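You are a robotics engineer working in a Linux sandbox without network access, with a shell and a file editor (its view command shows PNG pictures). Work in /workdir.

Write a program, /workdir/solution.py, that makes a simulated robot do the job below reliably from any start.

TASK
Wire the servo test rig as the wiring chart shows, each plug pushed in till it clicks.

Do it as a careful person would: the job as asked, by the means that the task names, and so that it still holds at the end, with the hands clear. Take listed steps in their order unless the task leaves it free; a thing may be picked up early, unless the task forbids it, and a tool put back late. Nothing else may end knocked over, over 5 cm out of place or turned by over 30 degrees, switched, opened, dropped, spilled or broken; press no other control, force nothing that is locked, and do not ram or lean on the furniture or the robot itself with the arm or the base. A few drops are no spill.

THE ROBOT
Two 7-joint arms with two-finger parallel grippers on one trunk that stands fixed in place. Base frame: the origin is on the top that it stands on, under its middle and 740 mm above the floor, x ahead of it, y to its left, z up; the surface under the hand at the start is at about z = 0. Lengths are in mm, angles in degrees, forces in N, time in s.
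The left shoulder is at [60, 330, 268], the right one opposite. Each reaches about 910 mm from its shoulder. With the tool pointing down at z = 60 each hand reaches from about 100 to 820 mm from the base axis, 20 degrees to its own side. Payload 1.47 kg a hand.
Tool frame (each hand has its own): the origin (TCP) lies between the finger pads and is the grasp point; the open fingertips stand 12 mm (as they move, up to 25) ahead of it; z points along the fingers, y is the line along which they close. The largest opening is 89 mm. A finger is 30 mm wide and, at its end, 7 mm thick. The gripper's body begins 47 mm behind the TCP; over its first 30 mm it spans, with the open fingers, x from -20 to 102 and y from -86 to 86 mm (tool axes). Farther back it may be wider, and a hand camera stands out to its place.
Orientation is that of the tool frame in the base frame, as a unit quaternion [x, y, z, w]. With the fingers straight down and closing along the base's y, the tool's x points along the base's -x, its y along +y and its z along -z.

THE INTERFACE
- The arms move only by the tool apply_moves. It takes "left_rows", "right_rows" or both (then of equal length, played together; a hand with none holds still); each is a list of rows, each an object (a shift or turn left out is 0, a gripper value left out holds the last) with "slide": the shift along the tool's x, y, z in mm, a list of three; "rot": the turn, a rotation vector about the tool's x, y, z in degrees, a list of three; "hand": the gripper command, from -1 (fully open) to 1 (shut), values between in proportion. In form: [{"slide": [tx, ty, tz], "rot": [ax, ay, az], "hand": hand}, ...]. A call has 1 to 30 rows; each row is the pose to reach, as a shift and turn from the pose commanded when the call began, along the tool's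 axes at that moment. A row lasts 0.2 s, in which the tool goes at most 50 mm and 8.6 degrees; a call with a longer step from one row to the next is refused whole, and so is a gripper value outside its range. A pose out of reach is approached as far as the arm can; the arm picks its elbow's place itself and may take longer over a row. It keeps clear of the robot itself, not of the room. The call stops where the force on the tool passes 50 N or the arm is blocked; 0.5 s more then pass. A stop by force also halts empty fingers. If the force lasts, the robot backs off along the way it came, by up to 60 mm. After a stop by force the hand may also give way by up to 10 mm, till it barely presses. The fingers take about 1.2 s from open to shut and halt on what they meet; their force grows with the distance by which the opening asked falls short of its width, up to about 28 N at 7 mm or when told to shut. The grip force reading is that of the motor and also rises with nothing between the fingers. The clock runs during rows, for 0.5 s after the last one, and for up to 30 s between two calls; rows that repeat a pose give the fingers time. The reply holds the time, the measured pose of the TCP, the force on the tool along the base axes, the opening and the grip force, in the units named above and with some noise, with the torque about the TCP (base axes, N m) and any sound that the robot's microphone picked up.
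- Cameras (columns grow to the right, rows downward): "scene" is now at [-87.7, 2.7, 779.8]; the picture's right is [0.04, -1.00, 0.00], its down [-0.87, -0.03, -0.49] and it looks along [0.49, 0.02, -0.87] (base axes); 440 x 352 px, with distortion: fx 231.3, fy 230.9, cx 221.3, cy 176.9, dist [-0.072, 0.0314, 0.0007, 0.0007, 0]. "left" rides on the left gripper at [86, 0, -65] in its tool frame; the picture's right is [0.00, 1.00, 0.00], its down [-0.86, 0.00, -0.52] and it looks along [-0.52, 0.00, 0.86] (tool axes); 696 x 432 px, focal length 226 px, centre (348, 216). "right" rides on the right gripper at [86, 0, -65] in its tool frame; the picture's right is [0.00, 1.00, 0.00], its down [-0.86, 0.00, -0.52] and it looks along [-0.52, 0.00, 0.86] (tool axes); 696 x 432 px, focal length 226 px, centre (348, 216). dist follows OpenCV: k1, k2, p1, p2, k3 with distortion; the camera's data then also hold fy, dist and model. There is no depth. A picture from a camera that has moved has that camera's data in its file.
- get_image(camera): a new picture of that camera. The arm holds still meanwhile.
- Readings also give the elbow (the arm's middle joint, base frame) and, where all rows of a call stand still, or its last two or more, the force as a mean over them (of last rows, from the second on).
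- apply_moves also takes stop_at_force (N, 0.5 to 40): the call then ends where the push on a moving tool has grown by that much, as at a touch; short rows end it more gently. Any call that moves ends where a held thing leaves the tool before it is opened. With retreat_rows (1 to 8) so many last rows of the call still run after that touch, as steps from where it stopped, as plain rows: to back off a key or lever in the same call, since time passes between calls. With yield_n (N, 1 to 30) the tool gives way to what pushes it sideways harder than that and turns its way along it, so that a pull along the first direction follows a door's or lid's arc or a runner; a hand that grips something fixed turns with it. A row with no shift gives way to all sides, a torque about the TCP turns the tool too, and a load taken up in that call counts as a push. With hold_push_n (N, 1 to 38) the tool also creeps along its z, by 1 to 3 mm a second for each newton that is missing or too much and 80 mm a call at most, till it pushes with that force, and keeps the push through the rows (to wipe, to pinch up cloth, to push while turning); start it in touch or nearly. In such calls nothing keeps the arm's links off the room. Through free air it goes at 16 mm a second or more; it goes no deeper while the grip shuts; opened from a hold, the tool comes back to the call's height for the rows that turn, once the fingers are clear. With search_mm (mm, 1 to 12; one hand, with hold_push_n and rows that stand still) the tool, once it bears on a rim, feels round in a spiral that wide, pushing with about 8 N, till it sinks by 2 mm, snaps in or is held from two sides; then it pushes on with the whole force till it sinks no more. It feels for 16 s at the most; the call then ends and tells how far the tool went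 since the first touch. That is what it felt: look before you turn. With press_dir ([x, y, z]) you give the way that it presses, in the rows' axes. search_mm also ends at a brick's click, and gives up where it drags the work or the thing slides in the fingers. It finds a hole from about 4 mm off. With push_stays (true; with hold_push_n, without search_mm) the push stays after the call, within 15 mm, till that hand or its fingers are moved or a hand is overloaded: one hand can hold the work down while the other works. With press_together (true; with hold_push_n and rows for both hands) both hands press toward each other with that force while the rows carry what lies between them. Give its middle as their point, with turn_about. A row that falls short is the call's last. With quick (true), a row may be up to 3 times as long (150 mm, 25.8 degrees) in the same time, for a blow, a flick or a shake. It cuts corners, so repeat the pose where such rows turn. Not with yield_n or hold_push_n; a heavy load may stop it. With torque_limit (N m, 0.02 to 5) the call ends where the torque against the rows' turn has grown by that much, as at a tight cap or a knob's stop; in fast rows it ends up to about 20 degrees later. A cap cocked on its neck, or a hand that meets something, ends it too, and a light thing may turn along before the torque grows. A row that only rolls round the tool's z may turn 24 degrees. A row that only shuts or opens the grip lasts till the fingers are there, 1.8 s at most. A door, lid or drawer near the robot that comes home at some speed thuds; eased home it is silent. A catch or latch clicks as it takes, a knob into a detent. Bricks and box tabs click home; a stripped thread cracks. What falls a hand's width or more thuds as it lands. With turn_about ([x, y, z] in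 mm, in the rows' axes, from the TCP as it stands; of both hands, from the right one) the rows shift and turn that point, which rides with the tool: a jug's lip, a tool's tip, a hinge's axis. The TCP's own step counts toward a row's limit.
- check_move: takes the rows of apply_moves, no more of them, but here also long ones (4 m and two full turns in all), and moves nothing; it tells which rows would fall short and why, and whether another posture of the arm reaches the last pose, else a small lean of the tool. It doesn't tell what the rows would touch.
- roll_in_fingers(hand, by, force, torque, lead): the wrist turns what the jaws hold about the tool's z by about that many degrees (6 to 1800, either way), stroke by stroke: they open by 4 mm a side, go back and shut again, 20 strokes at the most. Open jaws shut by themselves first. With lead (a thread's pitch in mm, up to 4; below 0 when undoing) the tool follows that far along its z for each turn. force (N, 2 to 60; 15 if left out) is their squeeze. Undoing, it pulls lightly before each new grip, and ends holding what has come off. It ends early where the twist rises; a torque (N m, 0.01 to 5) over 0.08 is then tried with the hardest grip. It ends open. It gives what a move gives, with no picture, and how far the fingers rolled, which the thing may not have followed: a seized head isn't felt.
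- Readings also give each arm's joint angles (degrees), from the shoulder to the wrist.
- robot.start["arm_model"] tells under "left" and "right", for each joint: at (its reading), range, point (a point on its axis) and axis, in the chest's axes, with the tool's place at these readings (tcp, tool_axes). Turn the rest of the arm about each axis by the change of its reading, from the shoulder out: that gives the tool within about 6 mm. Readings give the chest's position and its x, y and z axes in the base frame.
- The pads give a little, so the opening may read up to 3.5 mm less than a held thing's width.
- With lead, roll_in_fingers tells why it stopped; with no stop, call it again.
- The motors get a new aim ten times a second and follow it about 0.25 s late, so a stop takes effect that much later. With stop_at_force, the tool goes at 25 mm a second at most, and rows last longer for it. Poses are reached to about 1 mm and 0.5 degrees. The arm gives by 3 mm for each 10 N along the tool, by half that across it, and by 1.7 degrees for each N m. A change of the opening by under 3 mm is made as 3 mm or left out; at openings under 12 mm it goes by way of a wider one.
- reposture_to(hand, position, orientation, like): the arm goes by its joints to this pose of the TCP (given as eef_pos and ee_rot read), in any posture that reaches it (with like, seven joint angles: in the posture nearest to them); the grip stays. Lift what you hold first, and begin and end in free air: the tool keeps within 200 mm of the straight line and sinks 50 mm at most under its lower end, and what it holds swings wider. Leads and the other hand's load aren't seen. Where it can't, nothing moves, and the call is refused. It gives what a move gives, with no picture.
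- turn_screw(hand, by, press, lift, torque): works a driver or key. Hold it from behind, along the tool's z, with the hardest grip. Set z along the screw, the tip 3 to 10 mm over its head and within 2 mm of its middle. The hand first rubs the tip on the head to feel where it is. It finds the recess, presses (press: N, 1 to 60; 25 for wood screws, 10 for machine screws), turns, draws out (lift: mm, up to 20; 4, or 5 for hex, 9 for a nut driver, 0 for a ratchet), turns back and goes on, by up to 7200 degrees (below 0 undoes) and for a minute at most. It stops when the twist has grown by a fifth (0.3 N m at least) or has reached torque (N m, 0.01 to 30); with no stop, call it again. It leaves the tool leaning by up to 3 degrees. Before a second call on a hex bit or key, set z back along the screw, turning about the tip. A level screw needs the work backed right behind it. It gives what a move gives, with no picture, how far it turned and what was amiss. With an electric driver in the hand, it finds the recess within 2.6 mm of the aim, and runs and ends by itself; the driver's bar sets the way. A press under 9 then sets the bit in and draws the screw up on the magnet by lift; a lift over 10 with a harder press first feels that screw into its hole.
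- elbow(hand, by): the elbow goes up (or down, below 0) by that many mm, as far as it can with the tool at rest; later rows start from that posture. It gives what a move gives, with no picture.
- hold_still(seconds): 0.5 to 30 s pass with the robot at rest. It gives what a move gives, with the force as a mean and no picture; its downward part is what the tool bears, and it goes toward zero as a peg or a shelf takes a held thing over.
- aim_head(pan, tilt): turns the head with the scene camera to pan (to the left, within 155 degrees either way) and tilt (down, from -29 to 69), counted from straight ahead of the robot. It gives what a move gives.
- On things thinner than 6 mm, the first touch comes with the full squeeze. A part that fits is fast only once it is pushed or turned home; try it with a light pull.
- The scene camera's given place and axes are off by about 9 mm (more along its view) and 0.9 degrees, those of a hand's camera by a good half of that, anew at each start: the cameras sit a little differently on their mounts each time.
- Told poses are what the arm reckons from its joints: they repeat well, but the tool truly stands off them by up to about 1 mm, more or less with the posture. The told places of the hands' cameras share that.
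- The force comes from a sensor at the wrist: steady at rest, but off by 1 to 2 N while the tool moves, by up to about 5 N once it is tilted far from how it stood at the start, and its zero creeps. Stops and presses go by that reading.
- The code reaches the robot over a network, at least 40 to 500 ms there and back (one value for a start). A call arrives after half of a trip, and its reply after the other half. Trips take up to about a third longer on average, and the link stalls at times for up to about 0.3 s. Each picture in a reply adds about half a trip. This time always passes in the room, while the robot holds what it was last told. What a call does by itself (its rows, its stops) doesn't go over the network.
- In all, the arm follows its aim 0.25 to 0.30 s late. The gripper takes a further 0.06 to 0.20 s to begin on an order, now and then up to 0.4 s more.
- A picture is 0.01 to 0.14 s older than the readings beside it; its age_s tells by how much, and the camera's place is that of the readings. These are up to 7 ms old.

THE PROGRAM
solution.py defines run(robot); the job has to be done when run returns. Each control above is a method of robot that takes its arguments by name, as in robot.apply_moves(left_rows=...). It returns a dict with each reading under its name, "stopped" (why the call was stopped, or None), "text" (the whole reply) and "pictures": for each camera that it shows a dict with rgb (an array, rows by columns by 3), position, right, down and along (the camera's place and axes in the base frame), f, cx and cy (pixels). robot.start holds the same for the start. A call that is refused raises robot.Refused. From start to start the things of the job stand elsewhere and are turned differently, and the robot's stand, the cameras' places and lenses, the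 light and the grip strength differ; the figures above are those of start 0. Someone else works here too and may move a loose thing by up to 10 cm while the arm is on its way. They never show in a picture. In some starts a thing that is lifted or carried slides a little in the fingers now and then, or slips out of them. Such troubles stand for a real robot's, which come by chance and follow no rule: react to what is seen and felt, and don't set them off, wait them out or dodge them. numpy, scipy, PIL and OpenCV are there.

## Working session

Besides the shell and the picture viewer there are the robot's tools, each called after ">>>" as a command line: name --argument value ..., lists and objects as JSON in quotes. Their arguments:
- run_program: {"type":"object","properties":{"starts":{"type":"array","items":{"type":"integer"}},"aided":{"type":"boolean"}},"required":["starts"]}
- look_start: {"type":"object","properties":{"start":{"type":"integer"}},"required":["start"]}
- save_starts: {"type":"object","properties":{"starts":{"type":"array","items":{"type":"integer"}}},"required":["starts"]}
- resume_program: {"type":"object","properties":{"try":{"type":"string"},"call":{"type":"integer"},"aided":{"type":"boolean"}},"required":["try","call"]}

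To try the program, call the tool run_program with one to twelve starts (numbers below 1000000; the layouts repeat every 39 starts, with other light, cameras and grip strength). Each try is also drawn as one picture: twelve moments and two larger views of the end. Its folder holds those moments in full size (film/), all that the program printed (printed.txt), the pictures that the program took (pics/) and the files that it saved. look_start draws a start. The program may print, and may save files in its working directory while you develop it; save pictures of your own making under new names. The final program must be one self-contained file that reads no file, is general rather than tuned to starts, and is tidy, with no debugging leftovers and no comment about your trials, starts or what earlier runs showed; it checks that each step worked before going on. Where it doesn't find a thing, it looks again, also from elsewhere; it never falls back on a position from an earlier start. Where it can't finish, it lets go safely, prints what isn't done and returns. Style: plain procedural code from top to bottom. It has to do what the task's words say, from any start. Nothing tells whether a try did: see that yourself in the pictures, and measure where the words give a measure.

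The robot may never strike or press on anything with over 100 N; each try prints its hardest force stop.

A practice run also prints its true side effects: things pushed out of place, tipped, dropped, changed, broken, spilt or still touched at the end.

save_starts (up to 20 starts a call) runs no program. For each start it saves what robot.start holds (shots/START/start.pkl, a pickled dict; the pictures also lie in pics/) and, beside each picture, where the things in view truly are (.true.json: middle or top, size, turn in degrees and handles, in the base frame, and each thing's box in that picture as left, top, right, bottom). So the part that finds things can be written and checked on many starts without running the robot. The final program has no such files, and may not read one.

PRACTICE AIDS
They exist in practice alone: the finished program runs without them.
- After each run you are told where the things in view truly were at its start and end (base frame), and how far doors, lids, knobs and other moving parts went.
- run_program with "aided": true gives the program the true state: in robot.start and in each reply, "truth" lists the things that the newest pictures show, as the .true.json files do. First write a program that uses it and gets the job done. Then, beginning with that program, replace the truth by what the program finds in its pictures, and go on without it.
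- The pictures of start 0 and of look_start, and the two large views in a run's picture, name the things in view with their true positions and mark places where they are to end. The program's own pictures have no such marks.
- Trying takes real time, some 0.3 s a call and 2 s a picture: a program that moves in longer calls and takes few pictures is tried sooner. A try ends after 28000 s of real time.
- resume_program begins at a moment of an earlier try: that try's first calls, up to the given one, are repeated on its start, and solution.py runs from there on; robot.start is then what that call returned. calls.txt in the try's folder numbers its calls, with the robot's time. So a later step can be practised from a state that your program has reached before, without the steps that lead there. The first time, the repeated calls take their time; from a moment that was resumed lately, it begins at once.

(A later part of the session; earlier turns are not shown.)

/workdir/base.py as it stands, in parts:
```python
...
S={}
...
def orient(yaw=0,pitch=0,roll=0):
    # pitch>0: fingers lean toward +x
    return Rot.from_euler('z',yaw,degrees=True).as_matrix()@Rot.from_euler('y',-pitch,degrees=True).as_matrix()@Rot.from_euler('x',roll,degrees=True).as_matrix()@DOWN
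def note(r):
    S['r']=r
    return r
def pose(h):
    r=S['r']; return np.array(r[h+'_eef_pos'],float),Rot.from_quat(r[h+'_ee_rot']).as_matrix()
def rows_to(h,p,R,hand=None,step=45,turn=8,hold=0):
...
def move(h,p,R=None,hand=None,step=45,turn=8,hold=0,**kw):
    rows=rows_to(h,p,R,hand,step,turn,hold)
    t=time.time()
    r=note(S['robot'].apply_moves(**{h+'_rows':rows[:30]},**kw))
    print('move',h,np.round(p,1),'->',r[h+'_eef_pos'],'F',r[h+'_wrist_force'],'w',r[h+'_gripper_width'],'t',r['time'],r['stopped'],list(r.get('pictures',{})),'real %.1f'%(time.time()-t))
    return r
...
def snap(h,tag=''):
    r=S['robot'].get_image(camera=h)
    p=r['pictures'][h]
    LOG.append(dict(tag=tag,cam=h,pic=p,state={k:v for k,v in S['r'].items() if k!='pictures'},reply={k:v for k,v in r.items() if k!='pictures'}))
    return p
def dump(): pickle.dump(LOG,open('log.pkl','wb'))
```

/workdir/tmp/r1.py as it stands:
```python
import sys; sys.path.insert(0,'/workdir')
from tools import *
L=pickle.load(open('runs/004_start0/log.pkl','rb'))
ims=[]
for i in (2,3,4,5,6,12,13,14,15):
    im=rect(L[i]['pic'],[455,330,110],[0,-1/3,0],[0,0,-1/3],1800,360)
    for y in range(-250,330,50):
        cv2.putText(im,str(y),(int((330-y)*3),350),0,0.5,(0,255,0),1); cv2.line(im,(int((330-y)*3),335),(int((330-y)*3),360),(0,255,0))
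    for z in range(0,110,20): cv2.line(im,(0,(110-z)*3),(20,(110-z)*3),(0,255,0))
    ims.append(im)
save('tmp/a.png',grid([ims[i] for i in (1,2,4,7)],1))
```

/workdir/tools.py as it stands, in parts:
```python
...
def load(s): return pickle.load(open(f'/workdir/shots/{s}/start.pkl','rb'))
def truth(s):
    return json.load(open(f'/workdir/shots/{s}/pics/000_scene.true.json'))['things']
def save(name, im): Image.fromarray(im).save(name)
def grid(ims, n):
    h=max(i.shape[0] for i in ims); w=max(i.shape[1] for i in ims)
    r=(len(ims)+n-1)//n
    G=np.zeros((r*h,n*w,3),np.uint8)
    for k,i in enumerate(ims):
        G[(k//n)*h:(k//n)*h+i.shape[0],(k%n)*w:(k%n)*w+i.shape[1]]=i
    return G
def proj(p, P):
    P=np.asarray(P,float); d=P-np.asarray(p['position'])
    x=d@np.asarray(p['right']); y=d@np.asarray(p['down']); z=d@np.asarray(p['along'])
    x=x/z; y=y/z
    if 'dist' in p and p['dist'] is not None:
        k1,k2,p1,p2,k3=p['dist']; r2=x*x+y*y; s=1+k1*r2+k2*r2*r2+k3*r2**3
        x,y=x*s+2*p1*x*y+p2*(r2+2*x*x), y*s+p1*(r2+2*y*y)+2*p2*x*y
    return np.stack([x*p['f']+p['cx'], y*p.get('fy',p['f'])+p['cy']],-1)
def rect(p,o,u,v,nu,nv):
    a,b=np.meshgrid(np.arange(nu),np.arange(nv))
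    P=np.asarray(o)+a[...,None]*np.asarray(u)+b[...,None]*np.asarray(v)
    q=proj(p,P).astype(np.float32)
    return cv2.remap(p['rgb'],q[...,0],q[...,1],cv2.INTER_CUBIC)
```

View /workdir/tmp/a.png

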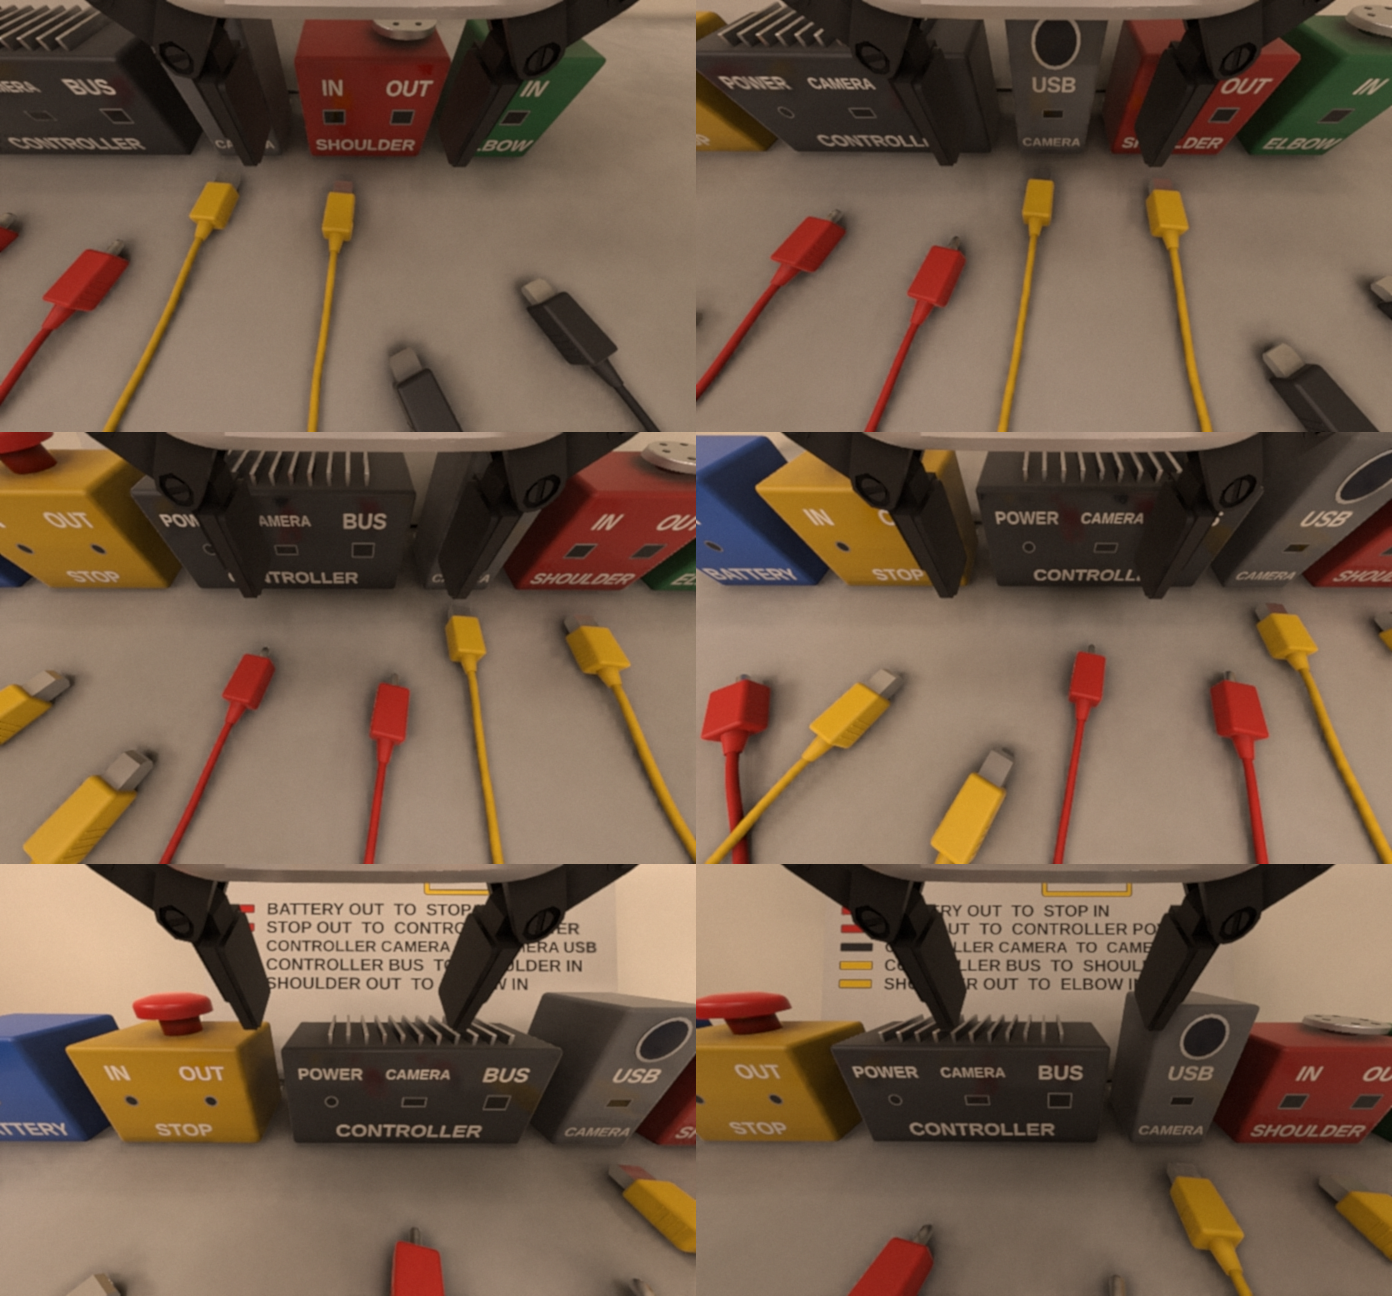

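```bash
cd /workdir; sed -i 's/(2,3,4,5,6,12,13,14,15)/(2,3,4,5,6,11,12,13,14)/' tmp/r1.py; python3 tmp/r1.py
```

```text
(no output)
```

View /workdir/tmp/a.png

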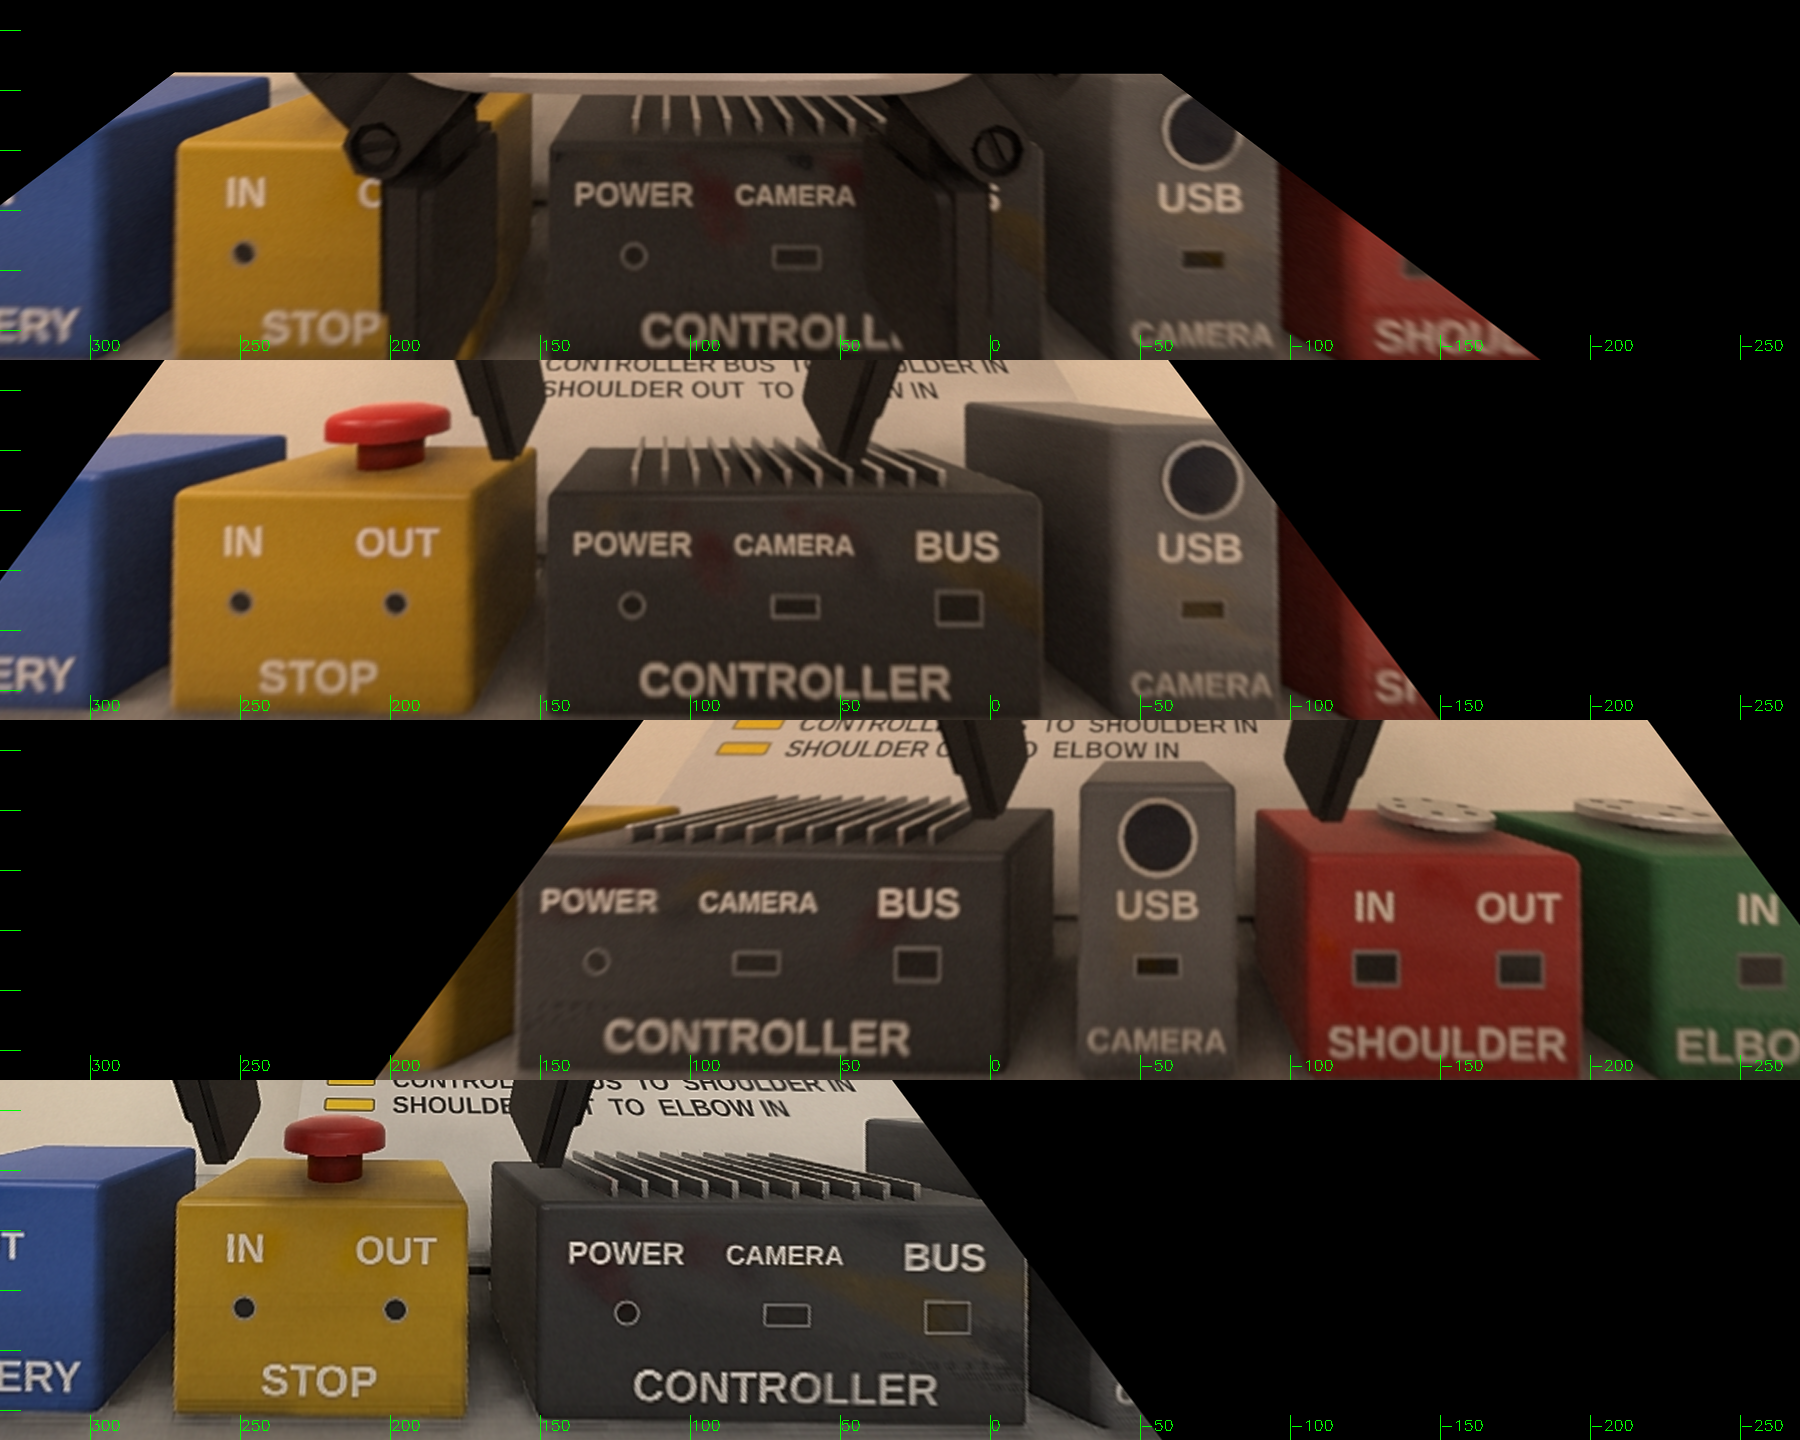

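```bash
cd /workdir; cat > tmp/ba1.py <<'E'
import sys; sys.path.insert(0,'/workdir')
from tools import *
from scipy.spatial.transform import Rotation as Rot
from scipy.optimize import least_squares
L=pickle.load(open('runs/004_start0/log.pkl','rb'))
ims=[]
for i in (0,1,2,3,4,5,6,7,13,14):
    p=L[i]['pic']
    im=rect(p,[443,370,110],[0,-1/2.8,0],[0,0,-1/2.8],1800,330)
    for y in range(-250,370,50):
        cv2.putText(im,str(y),(int((370-y)*2.8),320),0,0.5,(0,255,0),1); cv2.line(im,(int((370-y)*2.8),305),(int((370-y)*2.8),330),(0,255,0))
    for z in range(0,110,20): cv2.line(im,(0,int((110-z)*2.8)),(20,int((110-z)*2.8)),(0,255,0))
    ims.append(im)
    st=L[i]['state']; h=L[i]['cam']
    R=Rot.from_quat(st[h+'_ee_rot']).as_matrix()
    print(np.round(R.T@(p['position']-st[h+'_eef_pos']),2), np.round(R.T@p['along'],4), np.round(R.T@p['right'],4),p['f'],p['cx'],p['cy'],p.keys())
save('tmp/a.png',grid([ims[i] for i in (0,4,6,8,9)],1))
E
python3 tmp/ba1.py
```

```text
[ 87.23  -0.6  -64.73] [-0.5165 -0.0012  0.8563] [-1.9e-03  1.0e+00  2.0e-04] 226.2 348.0 216.0 dict_keys(['position', 'right', 'down', 'along', 'f', 'cx', 'cy', 'age_s', 'rgb'])
[ 87.03  -0.73 -65.22] [-5.172e-01  5.000e-04  8.559e-01] [-7.e-04  1.e+00 -1.e-03] 226.2 348.0 216.0 dict_keys(['position', 'right', 'down', 'along', 'f', 'cx', 'cy', 'age_s', 'rgb'])
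[ 87.18  -0.6  -65.2 ] [-5.152e-01  1.000e-04  8.571e-01] [-1.2e-03  1.0e+00 -7.0e-04] 226.2 348.0 216.0 dict_keys(['position', 'right', 'down', 'along', 'f', 'cx', 'cy', 'age_s', 'rgb'])
[ 87.03  -1.08 -65.72] [-0.5161  0.0017  0.8566] [-4.0e-04  1.0e+00 -2.2e-03] 226.2 348.0 216.0 dict_keys(['position', 'right', 'down', 'along', 'f', 'cx', 'cy', 'age_s', 'rgb'])
[ 87.02  -0.8  -65.43] [-0.5177 -0.0012  0.8556] [-3.0e-04  1.0e+00  1.2e-03] 226.2 348.0 216.0 dict_keys(['position', 'right', 'down', 'along', 'f', 'cx', 'cy', 'age_s', 'rgb'])
[ 86.23  -1.24 -65.28] [-0.5154 -0.0021  0.857 ] [-7.0e-04  1.0e+00  1.9e-03] 226.2 348.0 216.0 dict_keys(['position', 'right', 'down', 'along', 'f', 'cx', 'cy', 'age_s', 'rgb'])
[ 86.34  -1.24 -65.25] [-0.5154 -0.0035  0.857 ] [-0.0025  1.      0.0026] 226.2 348.0 216.0 dict_keys(['position', 'right', 'down', 'along', 'f', 'cx', 'cy', 'age_s', 'rgb'])
[ 86.72  -1.   -65.45] [-0.5162 -0.0029  0.8565] [-0.0026  1.      0.0019] 226.2 348.0 216.0 dict_keys(['position', 'right', 'down', 'along', 'f', 'cx', 'cy', 'age_s', 'rgb'])
[ 87.96   0.29 -65.26] [-0.5174 -0.0023  0.8557] [-2.8e-03  1.0e+00  9.0e-04] 226.2 348.0 216.0 dict_keys(['position', 'right', 'down', 'along', 'f', 'cx', 'cy', 'age_s', 'rgb'])
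[ 87.89  -0.19 -65.11] [-5.163e-01 -4.000e-04  8.564e-01] [2.e-04 1.e+00 6.e-04] 226.2 348.0 216.0 dict_keys(['position', 'right', 'down', 'along', 'f', 'cx', 'cy', 'age_s', 'rgb'])
```

View /workdir/tmp/a.png

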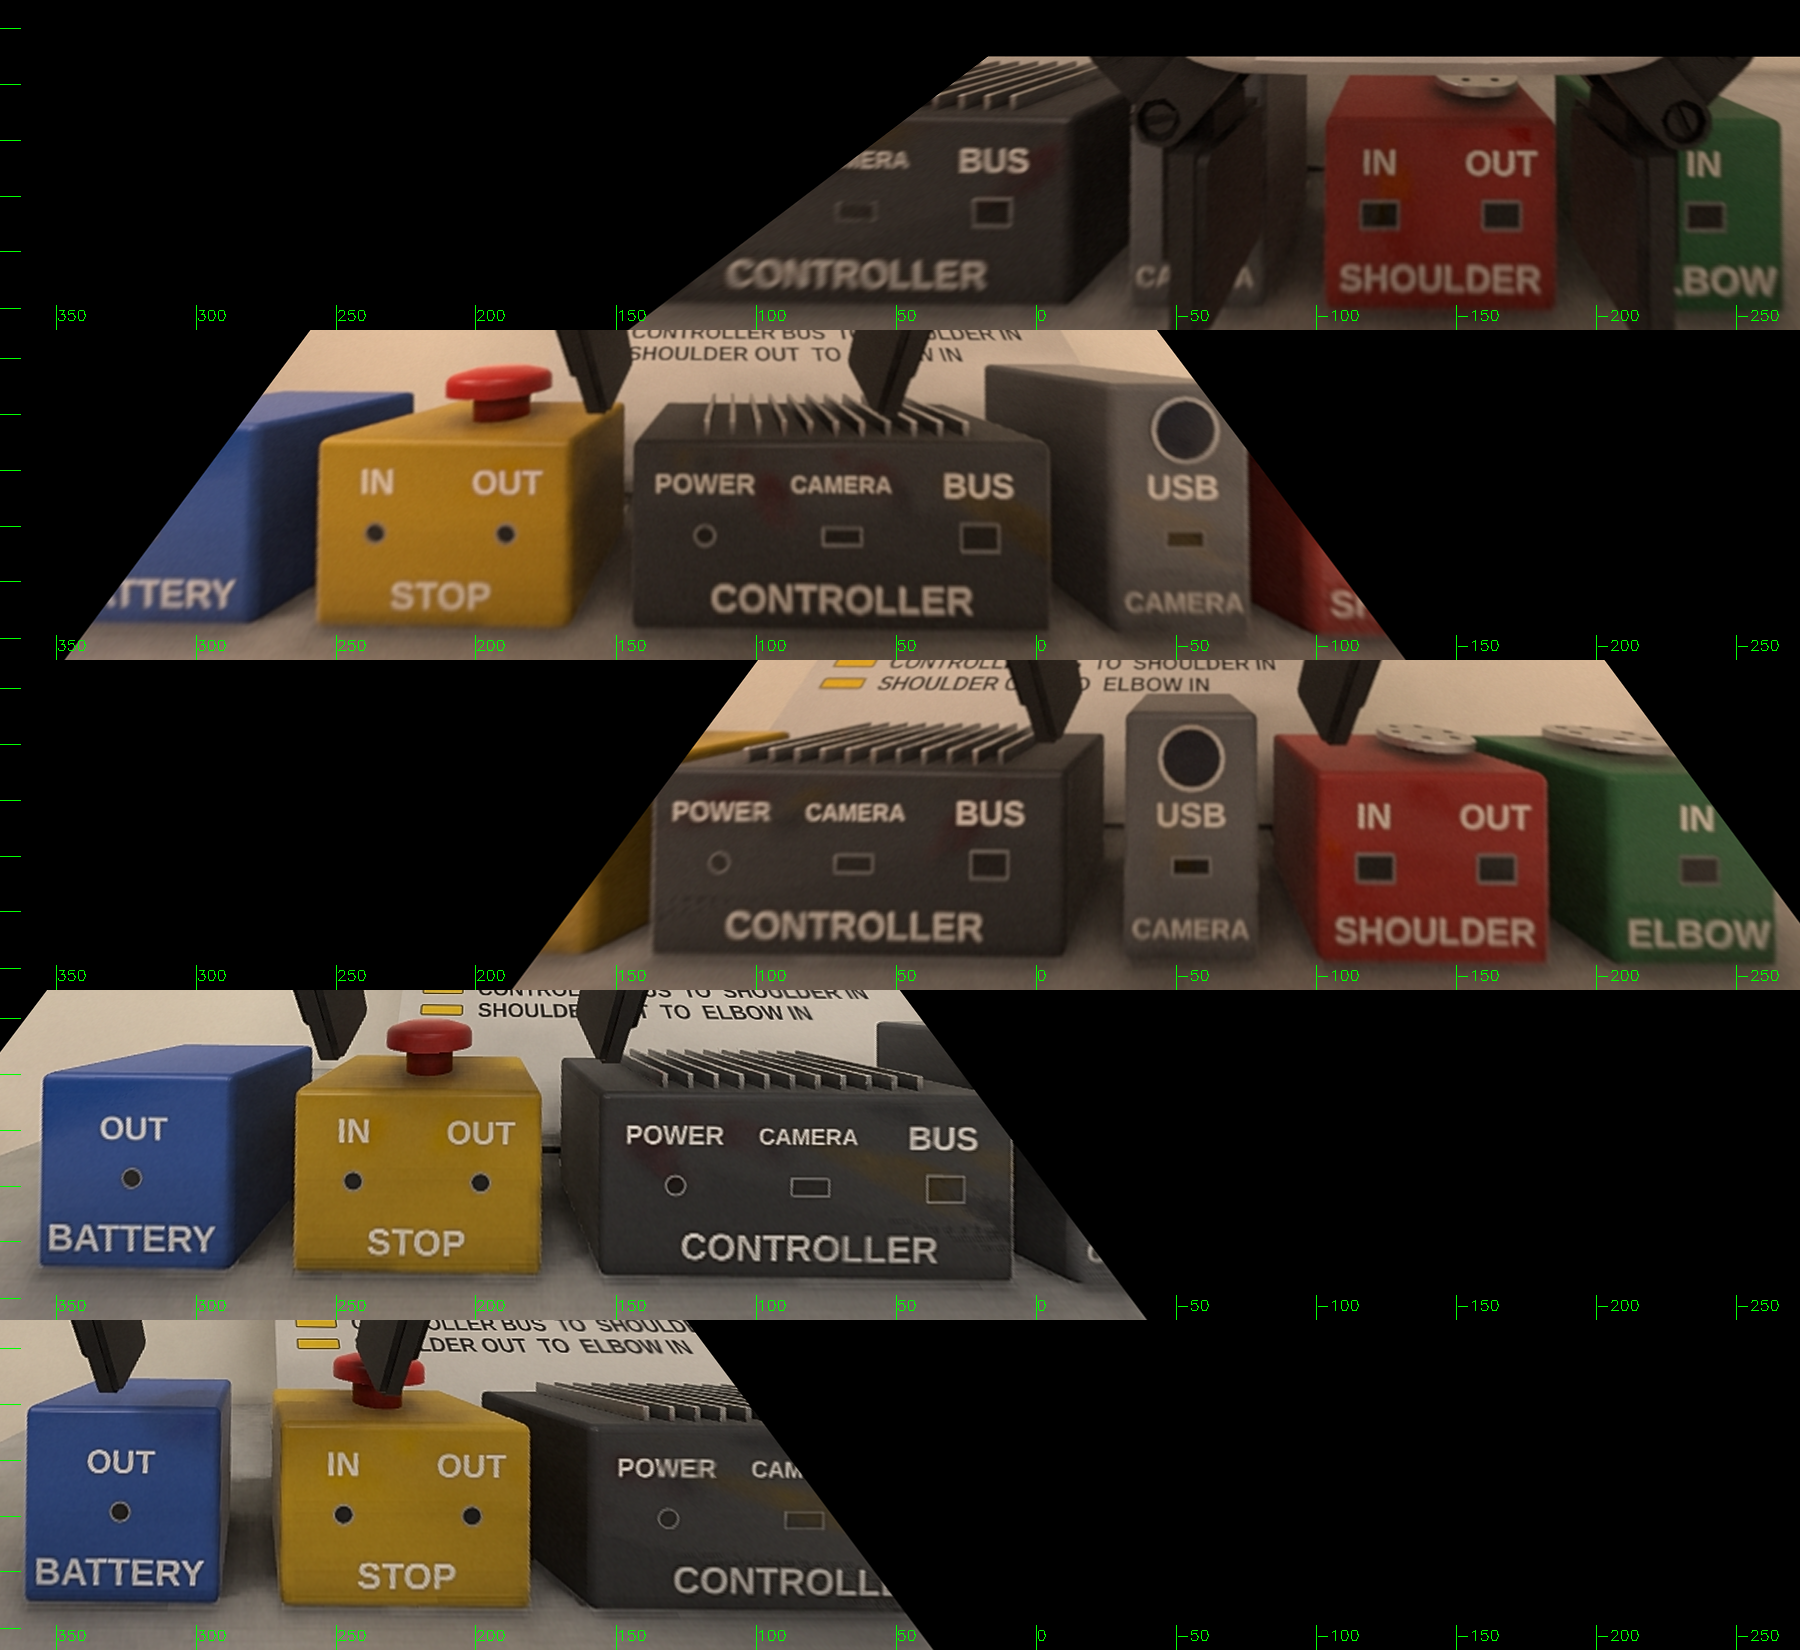

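```bash
cd /workdir; cat > tmp/m.py <<'E'
import sys; sys.path.insert(0,'/workdir')
from tools import *
from scipy.spatial.transform import Rotation as Rot
np.set_printoptions(suppress=True,linewidth=200)
for s in range(0,39,2):
    st=load(s); o=[]
    for h in ('left','right'):
        p=st['pictures'][h]
        R=np.array(st['arm_model'][h]['tool_axes']).T
        R=Rot.from_quat(st[h+'_ee_rot']).as_matrix()
        o+=[np.round(R.T@(p['position']-st[h+'_eef_pos']),1), np.round(R.T@p['along'],3),p['f'],p['cx'],p['cy'],p['rgb'].shape]
    print(s,*o)
ims=[]
for s in range(39):
    d=load(s); c=[t for t in truth(s) if 'chart' in t['name']][0]['centre']
    im=rect(d['pictures']['right'],[560,c[1]+350,70],[0,-1,0],[-1,0,0],650,130)
    for x in (450,500,550): cv2.line(im,(0,560-x),(650,560-x),(0,255,0))
    for y in range(0,650,50): cv2.line(im,(y,120),(y,130),(0,255,0))
    cv2.putText(im,str(s),(5,20),0,0.7,(255,0,0),2)
    ims.append(im)
save('tmp/a.png',grid(ims,3))
E
python3 tmp/m.py
```

```text
0 [ 87.9   0.  -64.6] [-0.516 -0.001  0.857] 226.2 348.0 216.0 (432, 696, 3) [ 86.8  -0.9 -65.3] [-0.516 -0.     0.857] 226.2 348.0 216.0 (432, 696, 3)
2 [ 87.8   0.  -64.6] [-0.518 -0.     0.855] 226.2 348.0 216.0 (432, 696, 3) [ 86.7  -1.  -65.4] [-0.518 -0.     0.855] 226.2 348.0 216.0 (432, 696, 3)
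4 [ 86.7  -1.2 -64.6] [-0.518  0.     0.855] 226.2 348.0 216.0 (432, 696, 3) [ 85.8  -0.9 -65.1] [-0.518  0.001  0.856] 226.2 348.0 216.0 (432, 696, 3)
6 [ 85.9   1.7 -64.6] [-0.517  0.     0.856] 226.2 348.0 216.0 (432, 696, 3) [ 87.2   0.8 -65.3] [-0.517 -0.     0.856] 226.2 348.0 216.0 (432, 696, 3)
8 [ 85.3  -0.6 -64.6] [-0.518  0.     0.856] 226.2 348.0 216.0 (432, 696, 3) [ 85.5   0.3 -65.2] [-0.517  0.     0.856] 226.2 348.0 216.0 (432, 696, 3)
10 [ 87.4   0.6 -64.6] [-0.515 -0.     0.857] 226.2 348.0 216.0 (432, 696, 3) [ 86.6  -0.4 -65.3] [-0.515 -0.001  0.857] 226.2 348.0 216.0 (432, 696, 3)
12 [ 87.5   0.4 -64.5] [-0.518  0.     0.855] 226.2 348.0 216.0 (432, 696, 3) [ 87.1  -0.2 -65.3] [-0.518 -0.001  0.856] 226.2 348.0 216.0 (432, 696, 3)
14 [ 86.6  -1.2 -64.6] [-0.517 -0.001  0.856] 226.2 348.0 216.0 (432, 696, 3) [ 85.7  -0.6 -65.1] [-0.516 -0.001  0.856] 226.2 348.0 216.0 (432, 696, 3)
16 [ 85.8  -0.9 -64.7] [-0.517 -0.002  0.856] 226.2 348.0 216.0 (432, 696, 3) [ 85.5  -0.2 -65.2] [-0.517 -0.     0.856] 226.2 348.0 216.0 (432, 696, 3)
18 [ 85.2   0.2 -64.9] [-0.517  0.001  0.856] 226.2 348.0 216.0 (432, 696, 3) [ 86.1   0.7 -65.2] [-0.516  0.001  0.856] 226.2 348.0 216.0 (432, 696, 3)
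20 [ 87.8   0.1 -64.7] [-0.516  0.     0.856] 226.2 348.0 216.0 (432, 696, 3) [ 87.3  -0.7 -65.2] [-0.517  0.001  0.856] 226.2 348.0 216.0 (432, 696, 3)
22 [ 85.4   1.1 -64.7] [-0.516  0.001  0.856] 226.2 348.0 216.0 (432, 696, 3) [ 86.4   1.  -65.4] [-0.517  0.     0.856] 226.2 348.0 216.0 (432, 696, 3)
24 [ 87.1  -0.6 -64.8] [-0.517 -0.001  0.856] 226.2 348.0 216.0 (432, 696, 3) [ 86.1  -0.9 -65.2] [-0.516 -0.001  0.856] 226.2 348.0 216.0 (432, 696, 3)
26 [ 84.8   0.  -64.6] [-0.518 -0.001  0.855] 226.2 348.0 216.0 (432, 696, 3) [ 85.8   1.2 -65.7] [-0.517 -0.001  0.856] 226.2 348.0 216.0 (432, 696, 3)
28 [ 84.7   0.2 -64.8] [-0.516  0.002  0.856] 226.2 348.0 216.0 (432, 696, 3) [ 85.9   1.  -65.5] [-0.516  0.002  0.856] 226.2 348.0 216.0 (432, 696, 3)
30 [ 85.3   1.1 -64.9] [-0.515  0.     0.857] 226.2 348.0 216.0 (432, 696, 3) [ 86.5   1.  -65.1] [-0.516 -0.     0.857] 226.2 348.0 216.0 (432, 696, 3)
32 [ 87.8  -0.1 -64.7] [-0.518  0.     0.856] 226.2 348.0 216.0 (432, 696, 3) [ 86.8  -0.7 -65.3] [-0.517  0.     0.856] 226.2 348.0 216.0 (432, 696, 3)
34 [ 86.   -1.1 -64.6] [-0.517  0.001  0.856] 226.2 348.0 216.0 (432, 696, 3) [ 85.3  -0.3 -65. ] [-0.517 -0.     0.856] 226.2 348.0 216.0 (432, 696, 3)
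36 [ 86.3   1.4 -64.8] [-0.516  0.     0.857] 226.2 348.0 216.0 (432, 696, 3) [ 87.1   0.5 -65.2] [-0.517  0.     0.856] 226.2 348.0 216.0 (432, 696, 3)
38 [ 86.   -1.1 -64.6] [-0.517 -0.     0.856] 226.2 348.0 216.0 (432, 696, 3) [ 86.5  -0.2 -64.9] [-0.517 -0.001  0.856] 226.2 348.0 216.0 (432, 696, 3)
```

View /workdir/tmp/a.png

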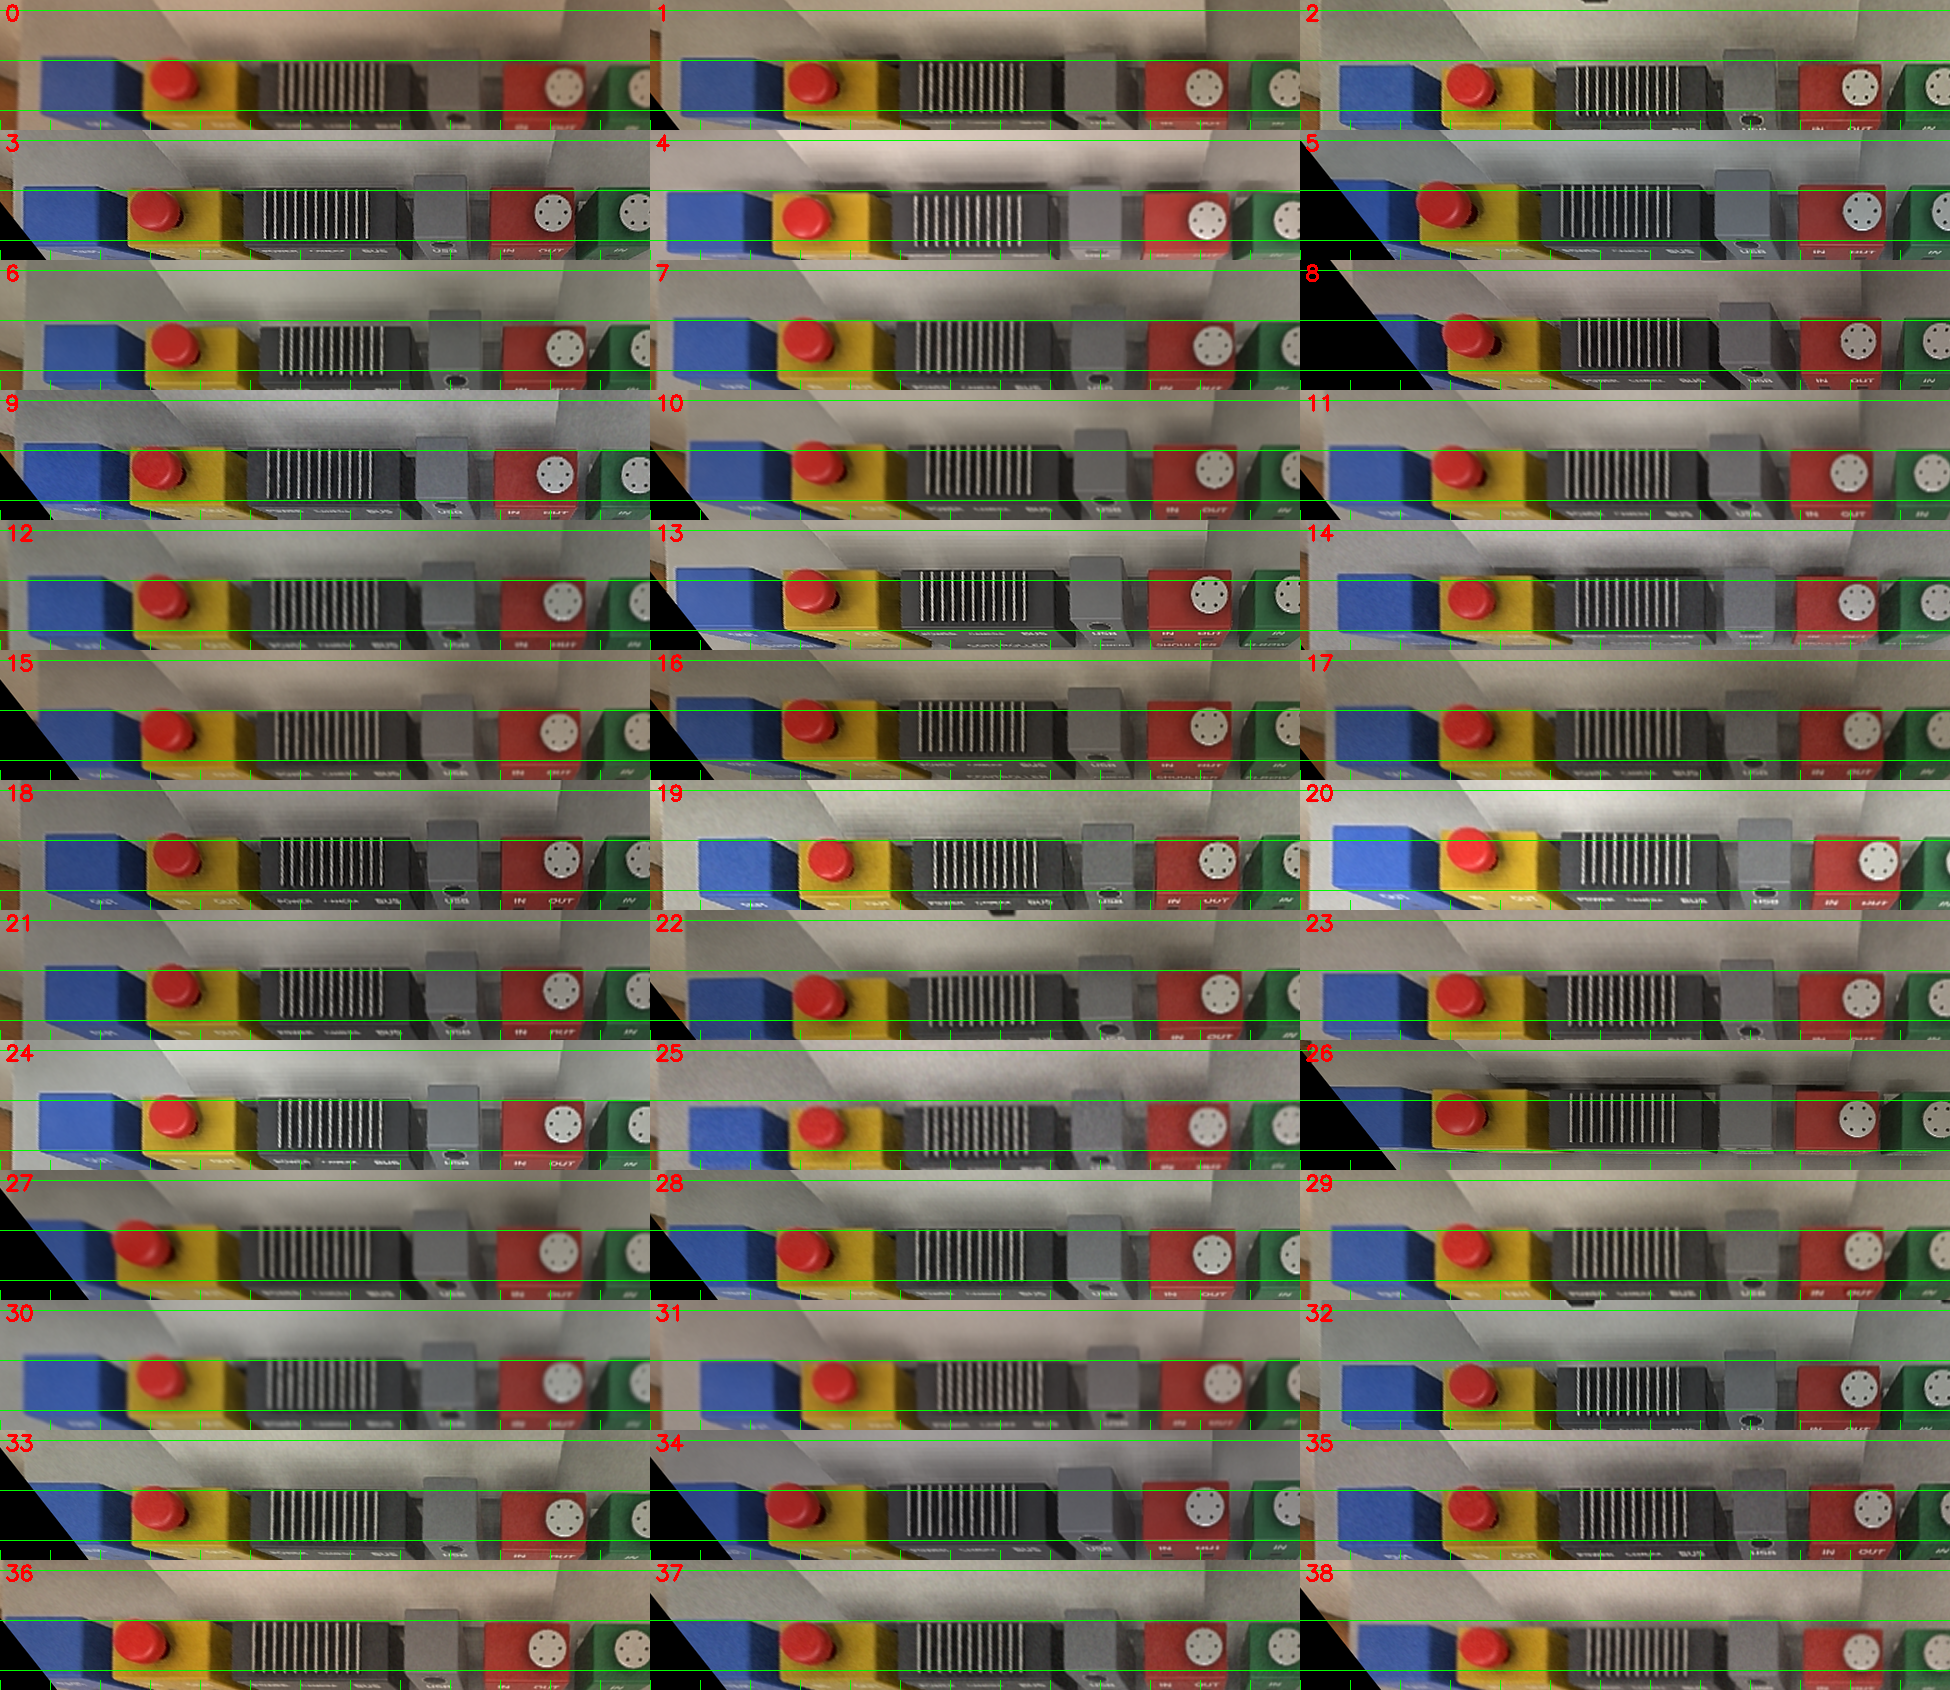

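```bash
cd /workdir; cat > ex2.py <<'E'
def run(robot):
    S['robot']=robot; note(robot.start)
    y0=[t for t in robot.start['truth'] if 'chart' in t['name']][0]['centre'][1]
    snap('left','start'); snap('right','start')
    move('left',[330,y0+330,220],orient(),hold=2); move('right',[330,y0-330,220],orient(),hold=2)
    snap('scene','clear')
    for h,sg in (('left',1),('right',-1)):
        for (x,y,z,yaw,pitch) in [(350,250,170,0,0),(350,100,170,0,0),(330,0,170,0,0),(400,0,110,0,30),(400,80,110,0,30),(400,160,110,0,30),(400,240,110,0,30),(390,240,110,25,20),(390,140,110,25,20),(390,60,110,25,20),(390,60,110,-25,20),(390,140,110,-25,20),(390,240,110,-25,20),(395,240,60,0,0),(395,160,60,0,0),(395,80,60,0,0),(395,0,60,0,0),(350,0,120,0,0),(350,160,120,0,0)]:
            r=move(h,[x,y0+sg*y,z],orient(yaw,pitch),hold=2)
            a=np.array(r[h+'_eef_pos'])
            r=note(robot.hold_still(seconds=0.5)); print('    settle',np.round(r[h+'_eef_pos']-a,1))
            snap(h,'cal')
        move(h,[330,y0+sg*330,220],orient(),hold=2)
        snap(h,'open')
        for g in (0.3,0.6,1):
            move(h,[330,y0+sg*330,220],orient(),hand=g,hold=8)
            snap(h,'grip')
    dump()
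E
cat base.py ex2.py > solution.py
```

```text
(no output)
```

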